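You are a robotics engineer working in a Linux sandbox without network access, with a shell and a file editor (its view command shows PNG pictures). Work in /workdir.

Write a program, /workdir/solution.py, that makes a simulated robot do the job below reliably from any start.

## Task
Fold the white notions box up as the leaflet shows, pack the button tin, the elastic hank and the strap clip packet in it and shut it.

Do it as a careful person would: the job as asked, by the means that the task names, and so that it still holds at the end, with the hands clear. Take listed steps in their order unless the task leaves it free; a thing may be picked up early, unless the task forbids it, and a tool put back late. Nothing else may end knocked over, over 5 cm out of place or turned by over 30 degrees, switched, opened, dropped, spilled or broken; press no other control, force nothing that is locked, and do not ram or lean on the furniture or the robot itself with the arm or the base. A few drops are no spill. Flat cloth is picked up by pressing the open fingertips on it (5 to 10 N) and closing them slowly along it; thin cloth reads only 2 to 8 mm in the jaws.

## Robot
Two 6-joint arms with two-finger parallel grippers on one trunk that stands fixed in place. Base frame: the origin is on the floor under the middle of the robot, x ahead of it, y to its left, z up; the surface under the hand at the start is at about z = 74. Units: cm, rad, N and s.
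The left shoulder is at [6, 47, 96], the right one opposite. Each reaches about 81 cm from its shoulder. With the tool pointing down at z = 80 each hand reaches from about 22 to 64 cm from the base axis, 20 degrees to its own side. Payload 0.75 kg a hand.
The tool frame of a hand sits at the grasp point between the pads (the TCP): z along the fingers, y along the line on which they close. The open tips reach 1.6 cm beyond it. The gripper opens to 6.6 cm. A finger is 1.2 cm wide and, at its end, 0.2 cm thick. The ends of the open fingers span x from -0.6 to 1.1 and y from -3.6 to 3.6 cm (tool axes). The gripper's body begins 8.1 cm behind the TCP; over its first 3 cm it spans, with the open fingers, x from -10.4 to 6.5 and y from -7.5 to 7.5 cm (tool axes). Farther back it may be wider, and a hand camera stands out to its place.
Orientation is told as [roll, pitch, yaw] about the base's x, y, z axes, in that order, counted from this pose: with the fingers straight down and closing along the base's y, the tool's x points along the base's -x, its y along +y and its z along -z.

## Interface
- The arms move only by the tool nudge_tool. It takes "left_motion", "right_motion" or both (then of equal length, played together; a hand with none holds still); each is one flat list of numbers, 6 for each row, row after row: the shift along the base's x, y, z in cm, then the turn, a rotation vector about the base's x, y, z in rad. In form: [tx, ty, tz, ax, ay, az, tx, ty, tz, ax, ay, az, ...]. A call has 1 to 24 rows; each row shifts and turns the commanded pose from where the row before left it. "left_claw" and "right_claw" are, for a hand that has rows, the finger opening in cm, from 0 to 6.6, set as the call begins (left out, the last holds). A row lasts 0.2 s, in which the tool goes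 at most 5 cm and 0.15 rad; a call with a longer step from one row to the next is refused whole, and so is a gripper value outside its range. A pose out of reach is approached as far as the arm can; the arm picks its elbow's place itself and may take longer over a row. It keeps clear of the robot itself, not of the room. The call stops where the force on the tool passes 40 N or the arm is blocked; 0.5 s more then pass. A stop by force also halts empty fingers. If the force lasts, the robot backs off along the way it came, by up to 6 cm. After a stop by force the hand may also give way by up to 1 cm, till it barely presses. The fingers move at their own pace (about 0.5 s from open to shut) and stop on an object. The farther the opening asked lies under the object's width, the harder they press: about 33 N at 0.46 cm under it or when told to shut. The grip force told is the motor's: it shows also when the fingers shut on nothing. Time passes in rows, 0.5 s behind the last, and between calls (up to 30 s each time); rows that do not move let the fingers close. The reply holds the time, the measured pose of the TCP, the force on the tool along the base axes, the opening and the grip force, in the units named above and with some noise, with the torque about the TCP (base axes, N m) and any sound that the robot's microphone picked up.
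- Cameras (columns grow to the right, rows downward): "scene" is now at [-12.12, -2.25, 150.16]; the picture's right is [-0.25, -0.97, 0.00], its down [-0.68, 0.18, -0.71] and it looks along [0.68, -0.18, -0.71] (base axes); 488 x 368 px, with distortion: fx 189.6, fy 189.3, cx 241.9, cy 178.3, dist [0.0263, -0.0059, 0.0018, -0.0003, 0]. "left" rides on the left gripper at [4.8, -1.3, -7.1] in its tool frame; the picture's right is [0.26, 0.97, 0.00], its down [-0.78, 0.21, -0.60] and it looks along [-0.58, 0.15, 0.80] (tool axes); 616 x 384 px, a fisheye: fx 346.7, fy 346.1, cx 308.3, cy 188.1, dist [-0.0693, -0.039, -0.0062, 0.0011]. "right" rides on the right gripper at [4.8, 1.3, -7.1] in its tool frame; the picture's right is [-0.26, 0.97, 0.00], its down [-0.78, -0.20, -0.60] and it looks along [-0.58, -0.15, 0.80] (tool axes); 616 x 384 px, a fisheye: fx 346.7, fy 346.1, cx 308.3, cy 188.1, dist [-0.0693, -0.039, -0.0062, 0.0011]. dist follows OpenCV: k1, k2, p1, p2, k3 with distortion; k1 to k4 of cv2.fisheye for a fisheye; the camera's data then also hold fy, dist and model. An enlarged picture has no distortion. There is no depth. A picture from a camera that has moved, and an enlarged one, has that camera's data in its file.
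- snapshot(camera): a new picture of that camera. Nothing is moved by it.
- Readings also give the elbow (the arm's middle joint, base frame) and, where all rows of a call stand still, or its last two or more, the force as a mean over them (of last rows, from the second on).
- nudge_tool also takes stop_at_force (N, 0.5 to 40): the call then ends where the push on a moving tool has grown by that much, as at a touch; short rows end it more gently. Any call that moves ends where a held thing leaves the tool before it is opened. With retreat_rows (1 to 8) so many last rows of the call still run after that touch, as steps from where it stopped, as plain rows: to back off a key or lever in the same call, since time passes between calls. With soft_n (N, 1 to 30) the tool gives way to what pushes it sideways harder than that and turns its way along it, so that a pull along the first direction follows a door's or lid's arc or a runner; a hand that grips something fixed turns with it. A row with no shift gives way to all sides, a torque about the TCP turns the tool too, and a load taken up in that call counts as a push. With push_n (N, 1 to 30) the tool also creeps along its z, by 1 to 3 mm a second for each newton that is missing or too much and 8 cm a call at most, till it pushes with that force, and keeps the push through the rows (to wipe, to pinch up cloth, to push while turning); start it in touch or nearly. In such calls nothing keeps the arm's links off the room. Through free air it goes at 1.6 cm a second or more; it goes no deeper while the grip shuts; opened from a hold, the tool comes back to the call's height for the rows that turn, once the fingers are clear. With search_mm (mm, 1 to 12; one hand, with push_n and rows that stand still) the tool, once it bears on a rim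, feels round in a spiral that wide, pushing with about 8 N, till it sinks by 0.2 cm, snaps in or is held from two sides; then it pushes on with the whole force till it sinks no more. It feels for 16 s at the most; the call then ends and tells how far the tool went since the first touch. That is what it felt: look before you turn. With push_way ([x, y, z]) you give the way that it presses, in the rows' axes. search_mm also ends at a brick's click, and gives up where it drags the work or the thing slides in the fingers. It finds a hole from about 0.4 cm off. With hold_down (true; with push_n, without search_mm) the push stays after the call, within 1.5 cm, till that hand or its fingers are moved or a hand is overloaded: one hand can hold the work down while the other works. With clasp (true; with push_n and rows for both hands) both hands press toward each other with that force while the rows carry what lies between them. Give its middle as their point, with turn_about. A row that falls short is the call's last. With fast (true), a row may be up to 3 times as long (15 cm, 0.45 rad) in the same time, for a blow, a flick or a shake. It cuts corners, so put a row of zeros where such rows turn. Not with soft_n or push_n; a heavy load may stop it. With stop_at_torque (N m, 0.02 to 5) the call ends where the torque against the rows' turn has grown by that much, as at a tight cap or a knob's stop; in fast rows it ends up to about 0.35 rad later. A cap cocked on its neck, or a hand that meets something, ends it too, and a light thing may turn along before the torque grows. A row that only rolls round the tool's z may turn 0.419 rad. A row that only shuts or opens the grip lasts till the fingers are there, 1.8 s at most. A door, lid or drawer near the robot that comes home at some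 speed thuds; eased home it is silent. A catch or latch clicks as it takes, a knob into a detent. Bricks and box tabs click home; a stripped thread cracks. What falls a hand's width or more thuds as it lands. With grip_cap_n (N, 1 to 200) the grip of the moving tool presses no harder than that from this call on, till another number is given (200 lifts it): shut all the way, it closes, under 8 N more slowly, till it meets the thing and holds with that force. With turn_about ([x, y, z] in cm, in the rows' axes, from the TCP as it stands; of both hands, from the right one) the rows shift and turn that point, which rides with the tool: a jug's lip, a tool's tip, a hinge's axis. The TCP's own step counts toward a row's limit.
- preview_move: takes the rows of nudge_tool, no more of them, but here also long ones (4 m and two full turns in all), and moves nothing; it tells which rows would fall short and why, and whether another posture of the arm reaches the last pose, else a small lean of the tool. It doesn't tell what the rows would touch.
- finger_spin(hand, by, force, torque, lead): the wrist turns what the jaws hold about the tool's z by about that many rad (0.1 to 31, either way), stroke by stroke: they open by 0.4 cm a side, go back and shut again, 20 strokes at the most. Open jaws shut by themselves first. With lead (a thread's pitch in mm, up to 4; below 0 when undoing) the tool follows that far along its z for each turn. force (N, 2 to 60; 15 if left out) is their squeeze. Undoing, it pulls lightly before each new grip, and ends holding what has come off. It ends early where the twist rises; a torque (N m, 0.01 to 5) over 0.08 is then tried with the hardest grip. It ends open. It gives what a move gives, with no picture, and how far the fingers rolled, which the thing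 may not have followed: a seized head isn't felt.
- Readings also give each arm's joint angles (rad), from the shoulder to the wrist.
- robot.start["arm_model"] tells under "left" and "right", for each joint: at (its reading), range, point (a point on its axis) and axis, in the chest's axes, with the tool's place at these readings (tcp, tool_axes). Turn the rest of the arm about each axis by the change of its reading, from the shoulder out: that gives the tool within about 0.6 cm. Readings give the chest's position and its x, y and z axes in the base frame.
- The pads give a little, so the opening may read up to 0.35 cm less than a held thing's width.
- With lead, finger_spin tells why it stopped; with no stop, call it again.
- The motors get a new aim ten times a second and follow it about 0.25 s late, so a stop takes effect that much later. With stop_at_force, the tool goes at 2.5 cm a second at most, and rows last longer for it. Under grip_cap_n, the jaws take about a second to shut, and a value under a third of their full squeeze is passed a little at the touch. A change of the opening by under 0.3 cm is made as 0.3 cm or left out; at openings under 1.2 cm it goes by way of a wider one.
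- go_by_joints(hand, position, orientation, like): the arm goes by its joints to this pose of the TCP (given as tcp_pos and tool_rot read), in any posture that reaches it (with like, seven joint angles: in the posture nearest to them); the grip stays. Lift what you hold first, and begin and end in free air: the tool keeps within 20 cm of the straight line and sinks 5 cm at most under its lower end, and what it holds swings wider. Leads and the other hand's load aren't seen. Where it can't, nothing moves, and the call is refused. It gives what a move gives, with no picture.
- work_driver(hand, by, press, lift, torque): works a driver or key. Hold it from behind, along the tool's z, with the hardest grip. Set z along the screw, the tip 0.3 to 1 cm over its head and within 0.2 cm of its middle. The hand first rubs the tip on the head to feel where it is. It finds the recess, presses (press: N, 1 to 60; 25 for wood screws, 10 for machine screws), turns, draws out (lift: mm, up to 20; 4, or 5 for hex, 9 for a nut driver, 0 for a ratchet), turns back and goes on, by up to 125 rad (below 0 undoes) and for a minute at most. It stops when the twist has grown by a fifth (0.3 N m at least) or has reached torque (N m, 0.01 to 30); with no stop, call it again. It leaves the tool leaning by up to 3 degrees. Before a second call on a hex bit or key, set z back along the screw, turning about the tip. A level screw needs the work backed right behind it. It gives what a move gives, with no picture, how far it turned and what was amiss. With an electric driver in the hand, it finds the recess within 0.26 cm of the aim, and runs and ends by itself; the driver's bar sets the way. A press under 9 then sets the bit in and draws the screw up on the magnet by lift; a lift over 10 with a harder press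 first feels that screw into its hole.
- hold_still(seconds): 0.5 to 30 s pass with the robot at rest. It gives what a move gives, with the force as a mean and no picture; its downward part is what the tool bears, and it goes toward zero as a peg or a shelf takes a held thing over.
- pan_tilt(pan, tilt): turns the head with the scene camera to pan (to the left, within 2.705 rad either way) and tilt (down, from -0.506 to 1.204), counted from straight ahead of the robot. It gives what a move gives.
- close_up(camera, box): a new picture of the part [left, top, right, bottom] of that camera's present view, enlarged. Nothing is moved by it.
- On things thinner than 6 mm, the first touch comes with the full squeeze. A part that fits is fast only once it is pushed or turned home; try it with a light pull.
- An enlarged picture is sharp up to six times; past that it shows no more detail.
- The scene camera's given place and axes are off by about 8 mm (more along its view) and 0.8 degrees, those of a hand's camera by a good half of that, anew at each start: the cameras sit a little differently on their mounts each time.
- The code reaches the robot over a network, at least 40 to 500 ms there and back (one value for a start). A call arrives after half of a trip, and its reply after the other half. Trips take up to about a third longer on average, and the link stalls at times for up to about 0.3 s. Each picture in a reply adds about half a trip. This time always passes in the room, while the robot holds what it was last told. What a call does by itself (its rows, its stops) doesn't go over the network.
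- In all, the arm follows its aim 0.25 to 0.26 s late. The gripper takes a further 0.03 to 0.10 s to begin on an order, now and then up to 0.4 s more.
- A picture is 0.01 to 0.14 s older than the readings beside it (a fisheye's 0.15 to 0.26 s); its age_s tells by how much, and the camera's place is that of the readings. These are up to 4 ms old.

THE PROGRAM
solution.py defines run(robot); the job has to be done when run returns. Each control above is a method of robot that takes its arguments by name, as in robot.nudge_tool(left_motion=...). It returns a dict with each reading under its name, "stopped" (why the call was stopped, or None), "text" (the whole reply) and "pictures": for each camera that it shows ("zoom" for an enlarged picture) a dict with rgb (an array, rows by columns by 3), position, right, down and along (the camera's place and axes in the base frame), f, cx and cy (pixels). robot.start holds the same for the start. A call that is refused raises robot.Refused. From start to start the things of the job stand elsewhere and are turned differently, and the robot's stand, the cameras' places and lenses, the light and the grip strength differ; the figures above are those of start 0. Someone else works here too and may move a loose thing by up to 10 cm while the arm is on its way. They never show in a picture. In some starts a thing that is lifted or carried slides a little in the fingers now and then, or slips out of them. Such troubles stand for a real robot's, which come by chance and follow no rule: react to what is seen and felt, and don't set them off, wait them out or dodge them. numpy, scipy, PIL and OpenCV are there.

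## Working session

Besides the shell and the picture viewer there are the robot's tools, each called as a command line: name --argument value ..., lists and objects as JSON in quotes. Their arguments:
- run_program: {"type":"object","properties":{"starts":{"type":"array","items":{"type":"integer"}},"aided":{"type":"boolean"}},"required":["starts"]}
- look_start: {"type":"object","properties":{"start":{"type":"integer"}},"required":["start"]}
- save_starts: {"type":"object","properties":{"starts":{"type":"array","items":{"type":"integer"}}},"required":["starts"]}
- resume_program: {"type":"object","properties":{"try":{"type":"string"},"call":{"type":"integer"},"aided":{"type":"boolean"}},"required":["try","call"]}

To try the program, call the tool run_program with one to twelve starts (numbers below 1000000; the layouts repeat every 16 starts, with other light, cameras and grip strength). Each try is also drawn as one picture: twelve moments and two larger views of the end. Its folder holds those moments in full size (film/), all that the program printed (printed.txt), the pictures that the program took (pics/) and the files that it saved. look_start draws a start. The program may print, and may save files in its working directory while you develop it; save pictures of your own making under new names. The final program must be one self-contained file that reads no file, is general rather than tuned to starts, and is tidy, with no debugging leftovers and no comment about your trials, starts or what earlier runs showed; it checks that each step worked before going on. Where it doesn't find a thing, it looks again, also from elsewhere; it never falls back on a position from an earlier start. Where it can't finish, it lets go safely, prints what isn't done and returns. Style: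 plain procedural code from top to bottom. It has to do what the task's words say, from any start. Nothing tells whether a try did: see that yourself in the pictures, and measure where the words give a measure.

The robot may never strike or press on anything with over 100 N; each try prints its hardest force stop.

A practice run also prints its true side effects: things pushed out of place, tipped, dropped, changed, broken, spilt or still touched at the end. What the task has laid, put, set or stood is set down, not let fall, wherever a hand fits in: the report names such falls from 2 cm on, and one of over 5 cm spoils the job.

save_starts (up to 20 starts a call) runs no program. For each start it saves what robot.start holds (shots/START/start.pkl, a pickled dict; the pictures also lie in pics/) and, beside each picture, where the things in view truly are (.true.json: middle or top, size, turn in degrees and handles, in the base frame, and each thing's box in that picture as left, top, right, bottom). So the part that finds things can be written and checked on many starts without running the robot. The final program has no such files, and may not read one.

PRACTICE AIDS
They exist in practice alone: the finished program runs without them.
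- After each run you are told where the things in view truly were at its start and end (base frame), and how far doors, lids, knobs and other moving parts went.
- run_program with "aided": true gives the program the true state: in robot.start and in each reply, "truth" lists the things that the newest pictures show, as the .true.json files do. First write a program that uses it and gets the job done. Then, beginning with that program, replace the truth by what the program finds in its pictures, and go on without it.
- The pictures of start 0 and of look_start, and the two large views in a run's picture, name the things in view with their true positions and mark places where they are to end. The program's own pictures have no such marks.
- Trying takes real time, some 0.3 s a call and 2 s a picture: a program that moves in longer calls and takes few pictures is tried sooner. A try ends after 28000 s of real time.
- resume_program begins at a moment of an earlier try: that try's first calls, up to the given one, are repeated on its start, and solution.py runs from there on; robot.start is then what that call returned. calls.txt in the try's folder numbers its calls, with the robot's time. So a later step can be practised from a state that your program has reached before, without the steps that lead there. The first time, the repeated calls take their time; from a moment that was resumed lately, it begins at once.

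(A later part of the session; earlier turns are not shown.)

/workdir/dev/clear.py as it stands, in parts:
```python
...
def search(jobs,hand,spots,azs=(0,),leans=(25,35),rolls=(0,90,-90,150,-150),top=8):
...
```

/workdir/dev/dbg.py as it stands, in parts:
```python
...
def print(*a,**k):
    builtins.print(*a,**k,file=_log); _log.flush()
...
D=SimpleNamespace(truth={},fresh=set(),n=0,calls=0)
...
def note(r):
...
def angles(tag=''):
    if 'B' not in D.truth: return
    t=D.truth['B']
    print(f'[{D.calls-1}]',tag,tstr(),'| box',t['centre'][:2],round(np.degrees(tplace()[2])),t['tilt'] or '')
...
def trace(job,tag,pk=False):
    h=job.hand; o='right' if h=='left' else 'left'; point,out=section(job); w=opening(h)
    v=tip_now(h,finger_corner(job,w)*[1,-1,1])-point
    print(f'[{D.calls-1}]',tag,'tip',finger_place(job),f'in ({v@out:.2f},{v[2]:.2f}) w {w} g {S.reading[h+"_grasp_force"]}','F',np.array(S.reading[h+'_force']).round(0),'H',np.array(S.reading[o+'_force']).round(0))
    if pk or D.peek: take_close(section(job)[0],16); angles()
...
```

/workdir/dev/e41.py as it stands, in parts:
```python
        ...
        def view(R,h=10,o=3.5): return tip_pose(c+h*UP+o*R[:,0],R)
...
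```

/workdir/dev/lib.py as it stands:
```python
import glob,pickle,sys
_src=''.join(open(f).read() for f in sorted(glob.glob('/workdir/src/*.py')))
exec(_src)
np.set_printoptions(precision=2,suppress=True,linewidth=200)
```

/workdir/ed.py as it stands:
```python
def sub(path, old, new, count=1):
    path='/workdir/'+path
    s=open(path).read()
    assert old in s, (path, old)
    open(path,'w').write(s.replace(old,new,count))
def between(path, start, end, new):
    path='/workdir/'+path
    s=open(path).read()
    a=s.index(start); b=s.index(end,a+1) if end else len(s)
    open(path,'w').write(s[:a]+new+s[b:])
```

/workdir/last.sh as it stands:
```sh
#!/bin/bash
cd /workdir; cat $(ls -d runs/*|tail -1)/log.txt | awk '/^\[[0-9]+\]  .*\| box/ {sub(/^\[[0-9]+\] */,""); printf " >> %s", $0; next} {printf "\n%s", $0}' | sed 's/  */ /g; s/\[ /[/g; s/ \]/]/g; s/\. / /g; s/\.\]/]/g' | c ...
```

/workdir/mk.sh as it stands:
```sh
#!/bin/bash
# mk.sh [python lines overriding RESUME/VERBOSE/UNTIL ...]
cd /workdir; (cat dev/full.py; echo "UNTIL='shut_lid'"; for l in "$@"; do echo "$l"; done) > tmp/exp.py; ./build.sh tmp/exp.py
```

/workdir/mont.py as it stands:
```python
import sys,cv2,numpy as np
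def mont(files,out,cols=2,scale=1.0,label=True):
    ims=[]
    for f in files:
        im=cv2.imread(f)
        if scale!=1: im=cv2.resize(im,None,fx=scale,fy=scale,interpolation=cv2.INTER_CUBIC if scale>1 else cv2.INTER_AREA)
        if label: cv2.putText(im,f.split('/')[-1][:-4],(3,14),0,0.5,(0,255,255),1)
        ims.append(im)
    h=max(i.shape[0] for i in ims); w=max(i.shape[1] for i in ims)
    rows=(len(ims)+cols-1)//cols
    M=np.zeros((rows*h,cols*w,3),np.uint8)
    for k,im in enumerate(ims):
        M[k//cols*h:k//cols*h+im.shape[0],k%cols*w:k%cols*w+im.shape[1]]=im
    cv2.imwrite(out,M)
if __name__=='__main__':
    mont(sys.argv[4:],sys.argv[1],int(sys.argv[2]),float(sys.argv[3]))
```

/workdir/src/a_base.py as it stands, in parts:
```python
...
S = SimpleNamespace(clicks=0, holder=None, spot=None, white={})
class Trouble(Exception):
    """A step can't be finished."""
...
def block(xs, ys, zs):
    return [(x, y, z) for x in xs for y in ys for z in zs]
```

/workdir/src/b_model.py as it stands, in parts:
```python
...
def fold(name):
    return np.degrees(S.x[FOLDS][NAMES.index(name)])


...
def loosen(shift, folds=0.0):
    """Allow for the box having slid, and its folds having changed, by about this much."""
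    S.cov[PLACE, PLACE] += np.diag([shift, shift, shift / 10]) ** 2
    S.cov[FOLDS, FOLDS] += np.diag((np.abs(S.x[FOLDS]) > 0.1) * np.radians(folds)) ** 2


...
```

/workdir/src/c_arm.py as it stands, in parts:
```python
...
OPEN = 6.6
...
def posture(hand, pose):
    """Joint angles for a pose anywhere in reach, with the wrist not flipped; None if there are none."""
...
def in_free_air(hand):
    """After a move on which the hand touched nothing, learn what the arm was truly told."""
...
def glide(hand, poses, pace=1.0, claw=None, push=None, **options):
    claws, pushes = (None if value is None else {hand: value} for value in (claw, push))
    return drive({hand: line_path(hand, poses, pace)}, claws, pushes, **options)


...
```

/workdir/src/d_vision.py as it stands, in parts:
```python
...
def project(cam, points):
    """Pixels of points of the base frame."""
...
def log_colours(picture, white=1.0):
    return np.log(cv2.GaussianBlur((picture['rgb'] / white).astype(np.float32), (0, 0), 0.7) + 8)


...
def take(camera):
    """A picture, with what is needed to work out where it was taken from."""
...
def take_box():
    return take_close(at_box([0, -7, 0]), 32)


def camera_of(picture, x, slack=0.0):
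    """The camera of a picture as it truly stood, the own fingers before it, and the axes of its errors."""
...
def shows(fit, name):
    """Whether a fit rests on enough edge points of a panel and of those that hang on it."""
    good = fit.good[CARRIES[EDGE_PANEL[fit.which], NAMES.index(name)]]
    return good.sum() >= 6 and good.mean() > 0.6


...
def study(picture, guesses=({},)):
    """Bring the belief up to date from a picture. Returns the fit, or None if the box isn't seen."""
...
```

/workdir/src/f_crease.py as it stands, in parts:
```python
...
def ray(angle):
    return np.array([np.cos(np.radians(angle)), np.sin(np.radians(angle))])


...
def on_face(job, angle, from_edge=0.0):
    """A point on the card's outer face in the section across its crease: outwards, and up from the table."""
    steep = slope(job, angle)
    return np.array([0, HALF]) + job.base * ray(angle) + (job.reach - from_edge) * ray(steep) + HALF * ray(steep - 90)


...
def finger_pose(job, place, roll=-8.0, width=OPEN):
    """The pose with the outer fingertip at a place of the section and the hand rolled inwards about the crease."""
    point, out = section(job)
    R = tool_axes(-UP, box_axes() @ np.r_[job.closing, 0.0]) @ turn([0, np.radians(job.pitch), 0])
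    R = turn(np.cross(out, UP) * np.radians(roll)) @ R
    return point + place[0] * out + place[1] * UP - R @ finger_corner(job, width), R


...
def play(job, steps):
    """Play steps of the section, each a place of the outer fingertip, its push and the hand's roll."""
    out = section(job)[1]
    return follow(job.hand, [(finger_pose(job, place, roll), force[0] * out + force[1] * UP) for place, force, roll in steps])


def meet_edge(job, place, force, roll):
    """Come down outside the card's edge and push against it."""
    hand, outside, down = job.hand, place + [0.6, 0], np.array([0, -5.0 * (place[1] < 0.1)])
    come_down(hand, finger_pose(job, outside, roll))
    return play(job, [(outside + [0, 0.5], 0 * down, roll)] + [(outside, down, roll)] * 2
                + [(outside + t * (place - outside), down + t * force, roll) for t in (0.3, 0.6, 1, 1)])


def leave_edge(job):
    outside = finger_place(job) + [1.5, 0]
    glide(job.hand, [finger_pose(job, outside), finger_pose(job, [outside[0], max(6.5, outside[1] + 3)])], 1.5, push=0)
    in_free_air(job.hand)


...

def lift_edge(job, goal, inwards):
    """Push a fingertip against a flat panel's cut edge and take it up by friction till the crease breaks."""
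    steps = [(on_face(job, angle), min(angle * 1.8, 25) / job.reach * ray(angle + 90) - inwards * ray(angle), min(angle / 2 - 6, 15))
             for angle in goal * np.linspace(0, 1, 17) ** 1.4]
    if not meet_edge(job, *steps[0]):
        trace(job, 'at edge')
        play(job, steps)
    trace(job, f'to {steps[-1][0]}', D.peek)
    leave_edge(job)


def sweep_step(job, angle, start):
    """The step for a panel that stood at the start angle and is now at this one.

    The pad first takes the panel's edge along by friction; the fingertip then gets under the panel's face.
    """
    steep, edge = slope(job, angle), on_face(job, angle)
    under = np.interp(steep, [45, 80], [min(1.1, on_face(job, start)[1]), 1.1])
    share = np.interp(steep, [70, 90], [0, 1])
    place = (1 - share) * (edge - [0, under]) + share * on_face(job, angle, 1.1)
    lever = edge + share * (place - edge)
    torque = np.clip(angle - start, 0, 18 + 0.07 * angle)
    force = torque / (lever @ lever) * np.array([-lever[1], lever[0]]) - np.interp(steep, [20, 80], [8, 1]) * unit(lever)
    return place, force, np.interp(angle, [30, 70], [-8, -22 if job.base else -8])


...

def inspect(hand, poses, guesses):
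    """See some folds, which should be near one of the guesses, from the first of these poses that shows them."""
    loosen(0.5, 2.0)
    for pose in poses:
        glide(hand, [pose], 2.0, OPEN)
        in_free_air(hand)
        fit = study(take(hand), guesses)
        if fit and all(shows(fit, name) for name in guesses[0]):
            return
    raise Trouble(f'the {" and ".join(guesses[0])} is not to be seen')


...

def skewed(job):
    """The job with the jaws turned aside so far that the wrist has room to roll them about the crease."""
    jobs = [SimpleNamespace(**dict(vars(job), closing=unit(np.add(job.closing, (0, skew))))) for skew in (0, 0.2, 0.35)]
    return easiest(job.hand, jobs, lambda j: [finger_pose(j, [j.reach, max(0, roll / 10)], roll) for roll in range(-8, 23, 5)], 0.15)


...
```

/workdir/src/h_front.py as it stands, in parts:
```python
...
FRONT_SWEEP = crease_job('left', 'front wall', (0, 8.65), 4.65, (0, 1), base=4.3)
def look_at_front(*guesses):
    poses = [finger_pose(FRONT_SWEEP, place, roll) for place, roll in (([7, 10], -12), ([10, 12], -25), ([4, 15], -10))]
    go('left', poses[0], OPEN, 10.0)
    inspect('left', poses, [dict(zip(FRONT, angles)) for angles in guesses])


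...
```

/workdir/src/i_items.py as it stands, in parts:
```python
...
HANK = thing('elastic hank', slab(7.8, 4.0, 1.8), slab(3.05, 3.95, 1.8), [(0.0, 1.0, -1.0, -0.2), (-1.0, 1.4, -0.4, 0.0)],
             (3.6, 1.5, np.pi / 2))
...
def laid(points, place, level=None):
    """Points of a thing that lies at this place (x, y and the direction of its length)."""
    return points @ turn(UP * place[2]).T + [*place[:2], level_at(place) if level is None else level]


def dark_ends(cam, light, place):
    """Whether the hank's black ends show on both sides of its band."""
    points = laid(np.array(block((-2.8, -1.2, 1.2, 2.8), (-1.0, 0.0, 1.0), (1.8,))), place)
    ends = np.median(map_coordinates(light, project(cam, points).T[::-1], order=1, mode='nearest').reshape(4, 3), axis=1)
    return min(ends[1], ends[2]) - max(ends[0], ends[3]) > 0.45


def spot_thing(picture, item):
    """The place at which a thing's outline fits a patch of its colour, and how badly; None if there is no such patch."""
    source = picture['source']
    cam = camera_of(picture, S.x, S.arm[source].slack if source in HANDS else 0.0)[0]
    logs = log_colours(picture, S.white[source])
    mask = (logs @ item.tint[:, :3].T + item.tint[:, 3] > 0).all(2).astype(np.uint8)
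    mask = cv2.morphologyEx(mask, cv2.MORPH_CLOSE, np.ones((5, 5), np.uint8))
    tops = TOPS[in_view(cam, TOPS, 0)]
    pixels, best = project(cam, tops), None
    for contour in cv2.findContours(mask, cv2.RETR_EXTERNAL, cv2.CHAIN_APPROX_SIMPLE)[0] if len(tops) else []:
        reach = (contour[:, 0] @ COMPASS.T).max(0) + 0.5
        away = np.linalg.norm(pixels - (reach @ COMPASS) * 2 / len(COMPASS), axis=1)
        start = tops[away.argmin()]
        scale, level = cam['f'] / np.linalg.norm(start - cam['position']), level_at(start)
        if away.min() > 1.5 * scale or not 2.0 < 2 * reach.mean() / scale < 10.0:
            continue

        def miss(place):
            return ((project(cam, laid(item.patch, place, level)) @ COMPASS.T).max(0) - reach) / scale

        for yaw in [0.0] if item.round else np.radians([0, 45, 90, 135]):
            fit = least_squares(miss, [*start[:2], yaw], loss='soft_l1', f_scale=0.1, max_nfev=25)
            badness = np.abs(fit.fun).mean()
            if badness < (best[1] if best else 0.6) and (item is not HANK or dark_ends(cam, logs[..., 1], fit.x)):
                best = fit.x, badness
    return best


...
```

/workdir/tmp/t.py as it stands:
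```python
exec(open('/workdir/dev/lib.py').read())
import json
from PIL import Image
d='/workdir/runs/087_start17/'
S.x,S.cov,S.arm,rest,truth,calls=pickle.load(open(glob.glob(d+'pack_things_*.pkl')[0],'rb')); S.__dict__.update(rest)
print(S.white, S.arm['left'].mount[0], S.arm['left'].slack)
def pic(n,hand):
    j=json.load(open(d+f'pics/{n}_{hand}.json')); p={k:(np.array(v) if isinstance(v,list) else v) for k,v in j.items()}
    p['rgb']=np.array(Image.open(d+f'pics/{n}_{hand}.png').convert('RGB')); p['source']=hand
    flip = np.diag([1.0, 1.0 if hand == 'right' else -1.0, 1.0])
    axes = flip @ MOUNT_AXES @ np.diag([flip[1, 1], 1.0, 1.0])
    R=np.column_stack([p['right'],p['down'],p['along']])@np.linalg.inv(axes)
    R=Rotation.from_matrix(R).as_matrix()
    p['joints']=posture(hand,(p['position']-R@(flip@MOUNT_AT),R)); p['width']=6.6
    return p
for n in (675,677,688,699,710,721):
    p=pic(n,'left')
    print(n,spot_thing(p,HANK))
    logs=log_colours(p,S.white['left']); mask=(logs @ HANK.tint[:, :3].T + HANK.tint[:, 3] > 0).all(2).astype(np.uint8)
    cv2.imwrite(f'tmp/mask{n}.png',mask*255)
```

```bash
cd /workdir; cat >> tmp/t.py <<'E'
print()
for n in (675,677,688,721):
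    p=pic(n,'left'); cam=camera_of(p,S.x,S.arm['left'].slack)[0]; logs=log_colours(p,S.white['left'])
    points = laid(np.array(block((-2.8, -1.2, 1.2, 2.8), (-1.0, 0.0, 1.0), (1.8,))), np.array([42.26,29.84,1.26]))
    print(map_coordinates(logs[...,1], project(cam, points).T[::-1], order=1, mode='nearest').reshape(4, 3))
E
python3 tmp/t.py | tail -17; awk '/=== fold_wings_and_flap/,/=== pack_things/' runs/087_start17/log.txt | cut -c1-170 | sed 's/FS=.*IW=[0-9]*//' | grep -v POOR | head -70
```

```text
[[3.76 3.79 3.86]
 [4.85 4.89 4.94]
 [4.93 4.93 4.93]
 [3.57 3.57 3.54]]
[[4.01 4.03 4.02]
 [4.25 4.27 4.5 ]
 [5.01 5.02 5.02]
 [3.67 3.62 3.63]]
[[4.02 4.05 4.06]
 [4.09 4.32 4.43]
 [5.03 5.04 5.03]
 [3.69 3.65 3.66]]
[[3.89 3.92 3.96]
 [4.41 4.65 4.71]
 [4.94 4.93 4.93]
 [3.58 3.54 3.52]]
=== fold_wings_and_flap at call 294 t 572
[303] fit  right share 0.99 n 98 sur 1.1 place [38.21  3.17] 1.8  nwing=2
[303]  true  | box [38.5, 3.3] 3 
[313] fit  right share 0.99 n 96 sur 1.2 place [37.93  3.28] 3.8  nwing=16
[313]  true  nwing=14 | box [38.1, 3.5] 5 
[321] fit  right share 0.99 n 83 sur 2.3 place [37.84  3.77] 9.7  nwing=94
[321]  true  nwing=43 | box [37.6, 3.9] 11 
[328] fit  right share 0.62 n 65 sur 0.8 place [37.64  4.08] 9.7  fwing=-4 nwing=94
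[328]  true  nwing=43 | box [37.6, 3.9] 11 
   STOP stopped in row 5 (right hand): the force on the tool passed its limit at 40 N (the readings are from @ fold_wings_and_flap:1660 crease:1223 pinch_edge_up:1132 pus
[338] fit  right share 0.62 n 66 sur 0.5 place [37.42  4.11] 9.6  fwing=19 nwing=94
[338]  true  nwing=43 | box [37.7, 3.9] 11 
Again: the far wing is not to be seen
[373] fit  scene share 0.65 n 306 sur 1.0 place [38.62  3.07] -4.9  fwing=75 nwing=94
[373]  true  nwing=42 | box [39.2, 3.2] -4 
=== slide_box at call 373 t 700
[377] fit  scene share 0.60 n 228 sur 0.5 place [38.63  3.07] -4.9  fwing=75 nwing=94
[377]  true  nwing=42 | box [39.2, 3.2] -4 
[381] fit  scene share 0.61 n 232 sur 0.3 place [38.63  3.07] -4.9  fwing=75 nwing=94
[381]  true  nwing=42 | box [39.2, 3.2] -4 
[388] fit  scene share 0.70 n 251 sur 6.8 place [38.38  3.72] -1.5  fwing=75 nwing=62
[388]  true  nwing=42 | box [39.0, 3.9] 0 
[388] fit  scene share 0.78 n 256 sur 1.5 place [38.37  3.72] -1.4  fwing=74 nwing=61
[388]  true  nwing=42 | box [39.0, 3.9] 0 
   true button tin [-6.6 24. ] -81.0 75.0 0 believed [-7.   23.84]
   true elastic hank [ 3.5 26.3] -106.0 74.9 0 believed [ 3.1  26.34]
   true strap clip packet [  0.1 -49.8] -84.0 75.0 0 believed [  0.31 -49.48]
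=== fold_wings_and_flap at call 391 t 730
[399] fit  right share 0.82 n 81 sur 1.9 place [38.51  3.91] -0.7  fwing=76 nwing=40
[399]  true  nwing=42 | box [39.0, 3.9] 0 
[417] fit  scene share 0.61 n 110 sur 1.2 place [38.24  3.93] -0.2  fwing=75 nwing=51
[417]  true  nwing=99 | box [38.8, 4.0] 1 
[417] fit  right share 0.67 n 72 sur 2.0 place [38.25  3.88] -0.0  fwing=76 nwing=99
[417]  true  nwing=99 | box [38.8, 4.0] 1 
[421] fit  right share 0.93 n 99 sur 1.8 place [38.56  4.01] -0.3  fwing=20 nwing=99
[421]  true  nwing=99 | box [38.8, 4.0] 1 
   STOP stopped in row 8 (left hand): the force on the tool passed its limit at 40 N (the readings are from  @ fold_wings_and_flap:1660 crease:1226 sweep:1180
[427] fit  right share 0.93 n 100 sur 2.7 place [38.79  3.72] -4.0  fwing=4 nwing=99
[427]  true  nwing=99 | box [39.3, 3.7] -3 
[439] fit  right share 0.94 n 101 sur 1.7 place [39.39  3.5 ] -7.0  fwing=11 nwing=99
[439]  true  fwing=10 nwing=99 | box [39.7, 3.6] -6 
[447] fit  right share 0.95 n 112 sur 2.0 place [39.52  3.31] -10.9  fwing=65 nwing=99
[447]  true  fwing=65 nwing=99 | box [40.2, 3.4] -10 
Again: the box has been moved
[456] fit  scene share 0.81 n 387 sur 0.9 place [39.6   3.43] -11.0  fwing=64 nwing=101
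[456]  true  fwing=65 nwing=99 | box [40.2, 3.6] -10 
=== slide_box at call 456 t 848
[460] fit  scene share 0.75 n 295 sur 0.9 place [39.6   3.42] -11.0  fwing=64 nwing=101
[460]  true  fwing=65 nwing=99 | box [40.2, 3.6] -10 
[460] fit  scene share 0.76 n 298 sur 0.2 place [39.6   3.42] -11.0  fwing=64 nwing=101
[460]  true  fwing=65 nwing=99 | box [40.2, 3.6] -10 
[467] fit  scene share 0.75 n 290 sur 0.5 place [39.21  3.94] -5.0  fwing=64 nwing=101
[467]  true  fwing=65 nwing=99 | box [39.8, 4.2] -4 
[467] fit  scene share 0.73 n 282 sur 0.9 place [39.22  3.93] -5.0  fwing=64 nwing=101
[467]  true  fwing=65 nwing=99 | box [39.8, 4.2] -4 
[471] fit  scene share 0.74 n 291 sur 0.4 place [39.22  3.93] -5.0  fwing=64 nwing=101
[471]  true  fwing=65 nwing=99 | box [39.8, 4.2] -4 
[471] fit  scene share 0.74 n 289 sur 0.2 place [39.21  3.93] -5.0  fwing=64 nwing=101
[471]  true  fwing=65 nwing=99 | box [39.8, 4.2] -4 
[478] fit  scene share 0.76 n 290 sur 0.3 place [38.67  3.81] -2.5  fwing=64 nwing=101
[478]  true  fwing=65 nwing=99 | box [39.2, 4.0] -2 
[478] fit  scene share 0.74 n 281 sur 0.3 place [38.67  3.81] -2.5  fwing=64 nwing=101
[478]  true  fwing=65 nwing=99 | box [39.2, 4.0] -2 
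   true button tin [-7.63 23.65] -81.0 75.0 0 believed [-7.77 23.59]
   true elastic hank [ 2.38 26.3 ] -106.0 74.9 0 believed [ 2.27 26.3 ]
   true strap clip packet [  1.64 -49.87] -84.0 75.0 0 believed [  1.   -49.57]
=== fold_wings_and_flap at call 481 t 890
[491] fit  scene share 0.61 n 166 sur 0.1 place [38.65  3.86] -2.5  fwing=64 nwing=101
[491]  true  fwing=65 nwing=99 | box [39.2, 4.1] -2 
[491] fit  right share 0.86 n 77 sur 1.2 place [38.68  3.84] -2.5  fwing=65 nwing=98
```

```bash
cd /workdir; ls runs/087_start17/ov_32* runs/087_start17/ov_39* runs/087_start17/ov_599*; python3 mont.py tmp/m.png 2 1.0 runs/087_start17/ov_321_right.jpg runs/087_start17/ov_399_right.jpg runs/087_start17/ov_599_scene.jpg runs/087_start17/ov_328_right.jpg
```

```text
runs/087_start17/ov_321_right.jpg
runs/087_start17/ov_326_poor.jpg
runs/087_start17/ov_328_poor.jpg
runs/087_start17/ov_328_right.jpg
runs/087_start17/ov_399_right.jpg
runs/087_start17/ov_599_poor.jpg
runs/087_start17/ov_599_scene.jpg
```

View /workdir/tmp/m.png

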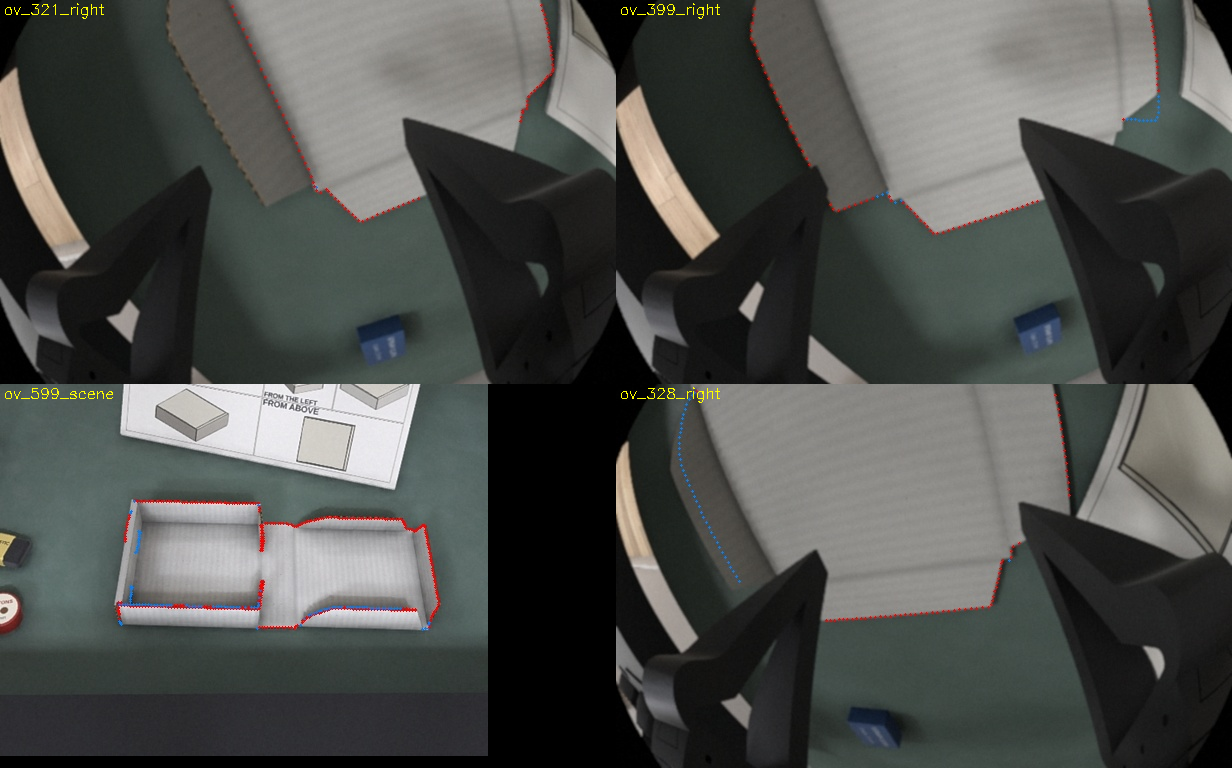

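```bash
cd /workdir; cat > dev/misfit.py <<'E'
import glob,re,sys
for pre in sys.argv[1:]:
  tot=0
  for d in sorted(glob.glob(f'/workdir/runs/{pre}_*')):
    L=open(d+'/log.txt').read().split('\n'); last={}
    for a,b in zip(L,L[1:]):
        if ' fit ' in a and ' true ' in b:
            tot+=1
            f=dict((k,int(v)) for k,v in re.findall(r'(\w+)=(-?\d+)',a)); t=dict((k,int(v)) for k,v in re.findall(r'(\w+)=(-?\d+)(?![\d?])',b))
            bad={k:(f.get(k,0),t.get(k,0)) for k in set(f)|set(t) if abs(f.get(k,0)-t.get(k,0))>12 and k+'=' in b and not re.search(k+r'=-?\d+\?',b) and abs(f.get(k,0)-last.get(k,0))>8}
            last=f
            if bad: print(d.split('/')[-1],a.split('place')[0],bad)
  print(pre,tot)
E
python3 dev/misfit.py 087 076
```

```text
087_start16 [87] fit  left share 0.91 n 114 sur 0.9  {'NFE': (-11, -42), 'NBE': (-12, -42)}
087_start17 [122] fit  left share 0.99 n 95 sur 0.6  {'NFE': (-12, -41)}
087_start17 [321] fit  right share 0.99 n 83 sur 2.3  {'nwing': (94, 43)}
087_start17 [388] fit  scene share 0.70 n 251 sur 6.8  {'nwing': (62, 42)}
087_start17 [417] fit  scene share 0.61 n 110 sur 1.2  {'nwing': (51, 99)}
087_start20 [323] fit  right share 0.80 n 78 sur 1.3  {'nwing': (100, 86)}
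087_start20 [541] fit  scene share 0.68 n 169 sur 3.4  {'BW': (101, 87)}
087_start20 [544] fit  scene share 0.71 n 164 sur 3.1  {'lid': (0, 93)}
087_start22 [89] fit  left share 0.89 n 133 sur 1.5  {'NS': (101, 83)}
087_start26 [91] fit  left share 0.99 n 104 sur 0.5  {'NFE': (-12, -44), 'NBE': (-12, -44)}
087_start30 [103] fit  left share 0.93 n 115 sur 0.2  {'NFE': (-12, -41)}
087_start5 [100] fit  left share 0.96 n 103 sur 0.3  {'NFE': (-12, -37)}
087_start5 [141] fit  left share 0.69 n 137 sur 1.0  {'NFE': (-11, -37), 'NBE': (-12, -37)}
087 879
076_start7 [345] fit  scene share 0.69 n 166 sur 1.4  {'nwing': (57, 99)}
076 839
```

```bash
cd /workdir; cat > tmp/edit.py <<'E'
from ed import *
between('src/f_crease.py','def lift_edge','def sweep_step','''def lift_edge(job, goal, inwards):
    """Push a fingertip against a flat panel's cut edge, take it up by friction till the crease gives, and ease it down."""
    def step(angle, torque):
        return on_face(job, angle), torque / job.reach * ray(angle + 90) - inwards * ray(angle), min(angle / 2 - 6, 15)

    steps = [step(angle, min(1.8 * angle, 25)) for angle in goal * np.linspace(0, 1, 17) ** 1.4]
    if not (meet_edge(job, *steps[0]) or play(job, steps)):
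        trace(job, f'to {steps[-1][0]}', D.peek)
        note(S.robot.hold_still(seconds=6))
        trace(job, 'held', D.peek)
        play(job, [step(angle, 0) for angle in np.linspace(goal, 0.4 * goal, 10)])
    trace(job, 'eased', D.peek)
    leave_edge(job)


''')
between('src/f_crease.py','def inspect','def skewed','''def inspect(hand, poses, guesses, votes=1):
    """See some folds, which should be near one of the guesses, from these poses in turn until so many views agree."""
    loosen(0.5, 2.0)
    seen = []
    for pose in (pose for pose in poses if posture(hand, pose) is not None):
        glide(hand, [pose], 2.0, OPEN)
        in_free_air(hand)
        fit = study(take(hand), guesses)
        if fit and all(shows(fit, name) for name in guesses[0]):
            seen.append([fold(name) for name in guesses[0]])
            if (np.abs(np.subtract(seen, seen[-1])).max(1) < 6).sum() >= votes:
                return
    raise Trouble(f'the {" and ".join(guesses[0])} is not to be seen')


def look_at_crease(job, *angles):
    """Seen edge-on, a steep panel's edge is easily taken for its crease, so it needs a second view."""
    views = (([0.5, 6.5], -8), ([-2.0, 9.0], 4), ([5.0, 9.0], -16), ([3.0, 10.0], 8), ([0.0, 14.0], -12))
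    inspect(job.hand, [finger_pose(job, *view) for view in views], [{job.name: angle} for angle in angles], 1 + (angles[0] > 60))


''')
between('src/i_items.py','def dark_ends','def spot_thing','''def dark_ends(cam, light, place):
    """Whether the hank's black ends show on both sides of its band."""
    points = laid(np.array(block((-2.8, 0.0, 2.8), np.linspace(-1.5, 1.5, 7), (1.8,))), place)
    rows = map_coordinates(light, project(cam, points).T[::-1], order=1, mode='nearest').reshape(3, 7)
    first, band, last = np.percentile(rows, 70, axis=1)
    return band - max(first, last) > 0.45


''')
E
PYTHONPATH=. python3 tmp/edit.py; python3 tmp/t.py | head -8; ./mk.sh "RESUME=('087_start16','fold_sides_39')" "VERBOSE=True" "UNTIL='fold_front'" "D.peek=False"
```

```text
{'scene': array([1.01, 1.  , 1.01]), 'left': array([1.02, 1.  , 0.96]), 'right': array([1.01, 1.  , 0.96])} [ 4.37 -1.53 -6.34] [-0. -0. -0.  0. -0. -0.]
675 (array([42.31, 29.84,  1.26]), np.float64(0.13876190410771239))
677 (array([42.25, 29.81,  1.26]), np.float64(0.20033134278762935))
688 (array([42.23, 29.8 ,  1.26]), np.float64(0.20341681172577752))
699 (array([42.25, 29.81,  1.25]), np.float64(0.20182231446920781))
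710 (array([42.26, 29.82,  1.26]), np.float64(0.19220722612042104))
721 (array([42.26, 29.84,  1.26]), np.float64(0.18168883124190607))
```

```bash
cd /workdir; cat >> tmp/t.py <<'E'
p=pic(677,'left'); cam=camera_of(p,S.x,S.arm['left'].slack)[0]
pl,b=spot_thing(p,HANK); im=cv2.resize(p['rgb'][:220,200:440,::-1],None,fx=3,fy=3)
logs=log_colours(p,S.white['left']); mask=(logs @ HANK.tint[:, :3].T + HANK.tint[:, 3] > 0).all(2).astype(np.uint8)
for c in cv2.findContours(mask,cv2.RETR_EXTERNAL,cv2.CHAIN_APPROX_SIMPLE)[0]: cv2.drawContours(im,[(c-[200,0])*3+1],-1,(255,0,0),1)
for u in project(cam,laid(HANK.patch,pl)): cv2.circle(im,tuple(((u-[200,0])*3+1).round().astype(int)),3,(0,0,255),-1)
for u in project(cam,laid(HANK.body,pl)): cv2.circle(im,tuple(((u-[200,0])*3+1).round().astype(int)),2,(0,255,0),-1)
cv2.imwrite('tmp/m.png',im)
E
python3 tmp/t.py >/dev/null
```

```text
(no output)
```

View /workdir/tmp/m.png

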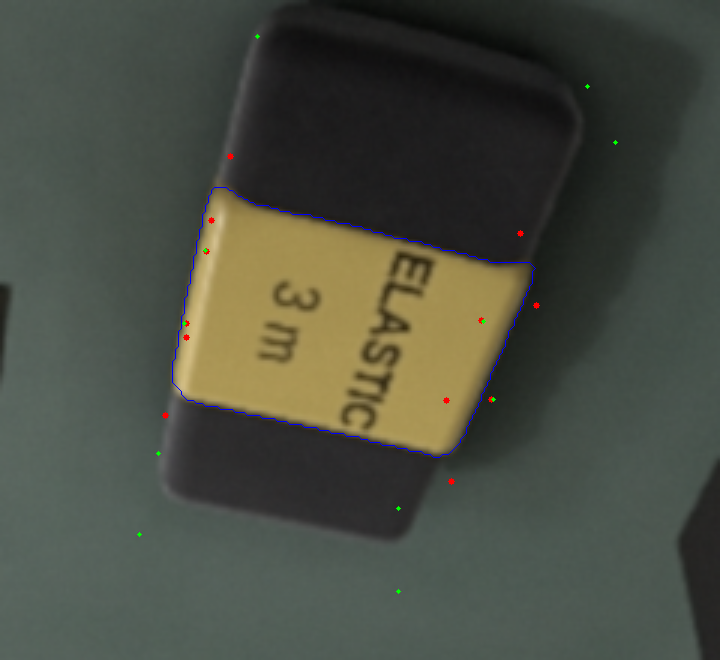

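resume_program --try "087_start16" --call 39 --aided true

```text
start 16: the program ran to its end; ended at 509 s after 235 calls; force stops 0; side effects: none; picture: runs/093_start16/film.png
truly, at the start (base frame, cm): white notions box middle [39.9, 5.2, 74.1], turned 168.0 degrees; button tin middle [29.4, 29.4, 75.0], turned -63.0 degrees; white notions box inside top [39.8, 5.1, 74.3], turned 168.0 degrees; elastic hank middle [39.1, 30.6, 74.9], turned -125.0 degrees; strap clip packet middle [38.7, -38.5, 75.0], turned -89.0 degrees; white notions box inner wall middle [43.2, 20.6, 74.1], turned to 0.0 degrees (shut 90.0, open 0.0); white notions box wall top middle [42.7, 18.2, 74.1], turned to -0.0 degrees (shut 90.0, open 0.0); white notions box right front ear middle [32.1, 18.2, 74.1], turned to -0.0 degrees (shut 90.0, open 0.0); white notions box front wall middle [42.2, 15.8, 74.1], turned to -0.0 degrees (shut 90.0, open 0.0); white notions box left front ear middle [52.3, 13.8, 74.1], turned to -0.0 degrees (shut 90.0, open 0.0); white notions box lid middle [35.4, -15.4, 74.1], turned to 0.0 degrees (shut 90.0, open 0.0); white notions box back wall middle [37.5, -5.4, 74.1], turned to -0.0 degrees (shut 90.0, open 0.0); white notions box right lid wing middle [26.2, -13.7, 74.1], turned to 0.0 degrees (shut 90.0, open 0.0); white notions box right back ear middle [27.5, -3.1, 74.1], turned to 0.0 degrees (shut 90.0, open 0.0); white notions box right side middle [29.8, 7.4, 74.1], turned to 0.0 degrees (shut 90.0, open 0.0); white notions box left lid wing middle [44.4, -17.7, 74.1], turned to 0.0 degrees (shut 90.0, open 0.0)
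truly, at the end (base frame, cm): white notions box middle [38.4, 3.2, 74.1], turned 177.0 degrees; button tin middle [29.4, 29.4, 75.0], turned -63.0 degrees; white notions box inside top [38.4, 3.0, 74.3], turned 177.0 degrees; elastic hank middle [39.1, 30.6, 74.9], turned -125.0 degrees; strap clip packet middle [38.7, -38.5, 75.0], turned -89.0 degrees; white notions box wall top middle [38.9, 11.5, 78.5], turned to 82.7 degrees (shut 90.0, open 0.0); white notions box inner wall middle [38.9, 11.1, 76.4], turned to 96.3 degrees (shut 90.0, open 0.0); white notions box front wall middle [38.9, 11.8, 76.3], turned to 89.4 degrees (shut 90.0, open 0.0); white notions box left front ear middle [44.4, 11.2, 76.4], turned to 89.5 degrees (shut 90.0, open 0.0); white notions box right front ear middle [33.5, 11.8, 76.3], turned to 89.5 degrees (shut 90.0, open 0.0); white notions box left side middle [46.6, 2.7, 76.3], turned to 88.9 degrees (shut 90.0, open 0.0); white notions box right side middle [30.3, 3.6, 76.3], turned to 89.2 degrees (shut 90.0, open 0.0); white notions box left back ear middle [43.7, -5.5, 76.3], turned to 88.5 degrees (shut 90.0, open 0.0); white notions box right back ear middle [32.2, -5.0, 76.3], turned to 86.8 degrees (shut 90.0, open 0.0); white notions box back wall middle [37.8, -7.7, 74.2], turned to 0.2 degrees (shut 90.0, open 0.0); white notions box lid flap middle [36.7, -27.8, 74.2], turned to 0.1 degrees (shut 90.0, open 0.0)
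truly, parts that move: white notions box inner wall turns from 90 (shut) to 0 (open) degrees: 0 at the start, -0.1 to 110.7 on the way, 96.3 at the end; white notions box wall top turns from 90 (shut) to 0 (open) degrees: -0 at the start, -0 to 97.7 on the way, 82.7 at the end; white notions box right front ear turns from 90 (shut) to 0 (open) degrees: -0 at the start, -28.7 to 144.7 on the way, 89.5 at the end; white notions box front wall turns from 90 (shut) to 0 (open) degrees: -0 at the start, -0.2 to 90.9 on the way, 89.4 at the end; white notions box left front ear turns from 90 (shut) to 0 (open) degrees: -0 at the start, -29.5 to 146 on the way, 89.5 at the end; white notions box lid turns from 90 (shut) to 0 (open) degrees: 0 at the start, -0.3 to 0 on the way, -0.2 at the end; white notions box back wall turns from 90 (shut) to 0 (open) degrees: -0 at the start, -0.1 to 13.2 on the way, 0.2 at the end; white notions box right lid wing turns from 90 (shut) to 0 (open) degrees: 0 at the start, 0 to 0.3 on the way, 0.3 at the end
```

```bash
cd /workdir; ./last.sh 170 | awk '/=== fold_sides/,/=== fold_ears/' | grep -v 'at edge\|held t' | head -60;  ./last.sh 170 | awk '/=== fold_front/,/=== end/' | sed 's/FS=.*NBE=[0-9?]*//' | head -40
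```

```text
=== fold_sides at call 39 t 54
[49] fit left share 1.00 n 159 sur 1.5 place [38.12 3.74] -2.3 >> true | box [38.0, 3.1] -3 
[52] to [14.6 14.54] tip [15 14.05] in (8.62,12.39) w 6.59 g 0.2 F [-16 9 4] H [5 5 26]
[54] eased tip [19.33 6.51] in (12.75,6.20) w 6.59 g 0.1 F [-6 -2 6] H [4 5 29]
[62] fit left share 0.99 n 186 sur 1.2 place [38.3 3.85] -3.2 FS=16 >> true FS=16 | box [38.3, 3.3] -3 
[72] fit left share 1.00 n 157 sur 2.1 place [38.33 3.9] -2.5 FS=13 >> true FS=16 | box [38.2, 3.2] -3 
[74] met tip [4.33 -0.11] in (-2.23,0.59) w 6.59 g 0.0 F [-12 9 13] H [2 4 28]
[75] pressed tip [4.18 -0] in (-2.41,0.09) w 6.59 g 0.1 F [-17 6 18] H [11 4 29]
[76] rolled tip [3.67 1.93] in (-0.93,0.21) w 4.92 g 15.0 F [-22 9 23] H [8 2 30]
[81] fit left share 1.00 n 158 sur 1.5 place [38.52 3.82] -2.7 FS=12 NS=8 >> true FS=17 NS=9 | box [38.2, 3.2] -3 
[84] to 148 [-2.55 1.92] tip [-2.54 2.12] in (-9.07,3.07) w 6.59 g 0.9 F [-11 11 17] H [-2 -0 27]
[90] fit left share 0.96 n 117 sur 0.5 place [38.7 3.94] -2.8 FS=13 NS=88 NFE=-12 NBE=-12 >> true FS=17 NS=87 NFE=-13 NBE=-13 | box [38.3, 3.2] -4 
[92] fit left share 0.93 n 153 sur 2.0 place [38.61 3.79] -2.9 FS=14 NS=87 NFE=-13 NBE=-12 >> true FS=17 NS=87 NFE=-13 NBE=-13 | box [38.3, 3.2] -4 
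[96] fit left share 0.99 n 180 sur 0.6 place [38.49 3.68] -3.4 FS=17 NS=87 NFE=-13 NBE=-12 >> true FS=17 NS=87 NFE=-13 NBE=-13 | box [38.3, 3.2] -4 
[100] to 157 [-2.79 1.5] tip [-2.25 2.04] in (-8.79,2.88) w 6.59 g 0.1 F [8 -4 18] H [0 -0 27]
[106] fit left share 0.98 n 160 sur 1.0 place [38.17 3.58] -3.5 FS=89 NS=87 FFE=-14 NFE=-13 FBE=-12 NBE=-12 >> true FS=87 NS=87 FFE=-14 NFE=-13 FBE=-14 NBE=-13 | box [38.
[108] fit left share 0.97 n 191 sur 2.0 place [38.23 3.67] -3.4 FS=88 NS=87 FFE=-12 NFE=-13 FBE=-12 NBE=-12 >> true FS=87 NS=87 FFE=-14 NFE=-13 FBE=-14 NBE=-13 | box [38.
=== fold_ears at call 108 t 185
=== fold_front at call 218 t 405
[222] fit left share 0.94 n 121 sur 1.2 place [38.29 3.76] -2.6  | box [38.3, 3.2] 
[227] to [2.98 3.72] tip [2.83 3.63] in (-3.56,2.02) w 6.59 g 0.4 F [-9 19 10] H [-0 -1 31]
[228] held tip [2.75 3.72] in (-3.67,2.10) w 6.62 g 0.1 F [-6 16 12] H [-0 -1 30]
[229] eased tip [4.36 1.52] in (-2.21,1.05) w 6.59 g 0.7 F [10 3 -1] H [-1 -1 31]
[234] fit left share 0.95 n 122 sur 0.6 place [38.3 3.66] -2.9  WT=16 IW
[237] at edge tip [8.23 0.61] in (1.72,1.61) w 6.59 g 0.1 F [-8 11 3] H [-0 -0 30]
[239] to 92 [-2.36 7.23] tip [-2.46 7.19] in (-8.57,9.65) w 6.59 g 0.1 F [-7 9 2] H [-0 -0 30]
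[240] held tip [-2.56 7.15] in (-8.67,9.61) w 6.59 g 0.0 F [-3 5 2] H [-0 -0 30] >>  FW=91 WT=33 IW=12 | box [38.4, 3.1] -3 
[246] POOR FIT left share 0.58 n 69 shows False t 1.1
[248] fit scene share 0.92 n 414 sur 0.7 place [38.44 3.5] -2.8  F
[248] POOR FIT left share 0.59 n 71 shows False t 1.1
[250] POOR FIT left share 0.65 n 90 shows True t 1.1
[252] fit scene share 0.92 n 439 sur 0.4 place [38.45 3.5] -2.8  F
[252] POOR FIT left share 0.64 n 89 shows True t 1.1
[252] fit left share 0.65 n 90 sur 1.7 place [38.4 3.52] -2.8  FW=
 STOP stopped in row 3 (left hand): the held thing left the tool; the commanded pose is now the measured o @ fold_front:1431 roll_over:1392
 STOP stopped in row 1 (left hand): the held thing left the tool; the commanded pose is now the measured o @ fold_front:1431 roll_over:1393
[261] g 19.9 left tip [-0.03 8.51 0.38] off [-0.03 0.26 -0.17] F [7 -6 0] w 0.85 >>  FW=90 WT=71 IW=109 | box [38.4, 3.1] -3 
 TEXT heard: click, click
[266] g 11.5 left tip [-0.2 8.55 0.83] off [-0.2 0.3 -0.77] F [2 -2 16] w 0.93 >>  FW=90 WT=83 IW=97 | box [38.4, 3.1] -3 
=== end at call 273 t 508
```

```bash
cd /workdir; cat > tmp/edit.py <<'E'
from ed import *
sub('src/i_items.py','''def spot_thing(''','''def patch_at(item, place, level, eye):
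    """The corners of a thing's coloured part. Of the hank's band, only a side that faces the eye shows below the top."""
    aside = (eye[:2] - place[:2]) @ ray(np.degrees(place[2]) + 90)
    _, y, z = item.patch.T
    return laid(item.patch[(item is not HANK) | (z > 0) | (y * aside > y * y)], place, level)


def spot_thing(''')
sub('src/i_items.py','''project(cam, laid(item.patch, place, level))''','''project(cam, patch_at(item, place, level, cam['position']))''')
E
PYTHONPATH=. python3 tmp/edit.py; python3 tmp/t.py | head -8; ls dev | tr '\n' ' '
```

```text
{'scene': array([1.01, 1.  , 1.01]), 'left': array([1.02, 1.  , 0.96]), 'right': array([1.01, 1.  , 0.96])} [ 4.37 -1.53 -6.34] [-0. -0. -0.  0. -0. -0.]
675 (array([42.35, 30.21,  1.31]), np.float64(0.051767757599295784))
677 (array([42.3 , 30.28,  1.29]), np.float64(0.048596840872194076))
688 (array([42.29, 30.3 ,  1.29]), np.float64(0.0451379617600015))
699 (array([42.31, 30.27,  1.29]), np.float64(0.04616259577933703))
710 (array([42.31, 30.26,  1.29]), np.float64(0.04740948001720271))
721 (array([42.31, 30.27,  1.29]), np.float64(0.03523642168287274))

an8.py an8b.py an8c.py armerr.pkl armerr.py armfit.py boxposes.npy chroma.py clear.py dbg.py e1.py e10.py e11.py e12.py e13.py e14.py e15.py e16.py e17.py e18.py e19.py e2.py e20.py e200.py e201.py e202.py e203.py e204.py e205.py e206.py e207.py e208.py e209.py e21.py e22.py e23.py e24.py e25.py e26.py e27.py e28.py e29.py e3.py e30.py e31.py e32.py e33.py e34.py e35.py e36.py e37.py e38.py e39.py e4.py e40.py e41.py e42.py e43.py e5.py e6.py e7.py e8.py e9.py edge.py finger.pkl fitdims.py fitfinger.py fitk.py full.py kin.py lib.py lib0.py misfit.py model.py mount2.py mountov.py mounts.py ortho.py pinch.py plot.py reach.py refit.py refit_all.py sides.py t1.py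 t_search.py tail.py tips.py vision.py white.py wings.py 
```

```bash
cd /workdir; python3 mont.py tmp/m.png 2 1.0 runs/093_start16/ov_246_poor.jpg runs/093_start16/ov_248_scene.jpg runs/093_start16/ov_250_poor.jpg runs/093_start16/ov_252_left.jpg; grep -A1 '^\[2\(48\|52\)\] fit' runs/093_start16/log.txt | sed 's/FS=.*NBE=[0-9?]*//' | cut -c1-150; for d in runs/087_*; do awk '/=== fold_front/,/=== fold_wings/' $d/log.txt | grep -E 'POOR|fit ' | sed -E 's/.*(POOR FIT|fit ) (\w+) share ([0-9.]+).*/\2:\3/' | tr '\n' ' '; echo; done
```

```text
[248] fit  scene share 0.92 n 414 sur 0.7 place [38.44  3.5 ] -2.8  FW=52 WT=23 IW=4
[248]  true  FW=52 WT=20 IW=7 | box [38.4, 3.1] -3 
--
[252] fit  scene share 0.92 n 439 sur 0.4 place [38.45  3.5 ] -2.8  FW=52 WT=22 IW=5
[252]  true  FW=52 WT=20 IW=7 | box [38.4, 3.1] -3 
--
[252] fit  left share 0.65 n 90 sur 1.7 place [38.4   3.52] -2.8  FW=50 WT=24 IW=5
[252]  true  FW=52 WT=20 IW=7 | box [38.4, 3.1] -3 
left:0.94 left:0.94 left:0.80 
left:0.95 left:0.95 left:0.91 
left:0.96 left:0.96 left:0.84 
left:0.96 left:0.96 left:0.85 
left:0.96 left:0.96 left:0.85 
left:0.95 left:0.95 left:0.85 
left:0.97 left:0.97 left:0.86 

left:0.96 left:0.94 left:0.93 left:0.96 left:0.86 
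left:0.96 left:0.96 left:0.89 
left:0.96 left:0.97 left:0.90 
left:0.96 left:0.97 left:0.87 
```

View /workdir/tmp/m.png

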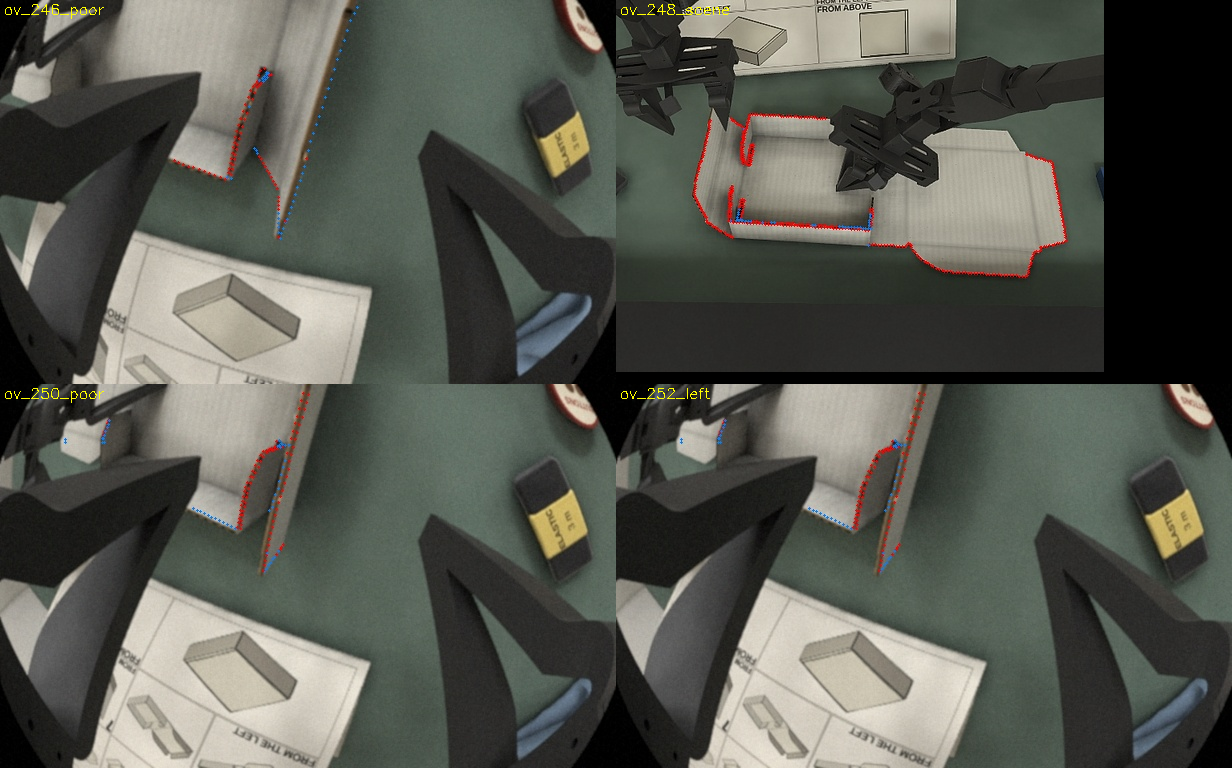

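```bash
cd /workdir; cat > tmp/edit.py <<'E'
from ed import *
between('src/f_crease.py','def inspect','def look_at_crease','''def views_from(hand, poses):
    """Pictures from those of the poses that the hand reaches, one after another, and last one from the head."""
    for pose in poses:
        if posture(hand, pose) is not None:
            glide(hand, [pose], 2.0, OPEN)
            in_free_air(hand)
            yield take(hand)
    yield take_box()


def inspect(hand, poses, guesses, votes=1):
    """See some folds, which should be near one of the guesses, from these poses in turn until so many views agree."""
    loosen(0.5, 2.0)
    seen = []
    for picture in views_from(hand, poses):
        fit = study(picture, guesses)
        if fit and all(shows(fit, name) for name in guesses[0]):
            seen.append([fold(name) for name in guesses[0]])
            if (np.abs(np.subtract(seen, seen[-1])).max(1) < 6).sum() >= votes:
                return
    raise Trouble(f'the {" and ".join(guesses[0])} is not to be seen')


''')
sub('src/h_front.py','''    poses = [finger_pose(FRONT_SWEEP, place, roll) for place, roll in (([7, 10], -12), ([10, 12], -25), ([4, 15], -10))]
''','''    views = [([3.5, 11], 0)] * int(guesses[0][0] > 30) + [([7, 10], -12), ([10, 12], -25), ([4, 15], -10)]
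    poses = [finger_pose(FRONT_SWEEP, *view) for view in views]
''')
E
PYTHONPATH=. python3 tmp/edit.py; ./mk.sh
```

```text
(no output)
```

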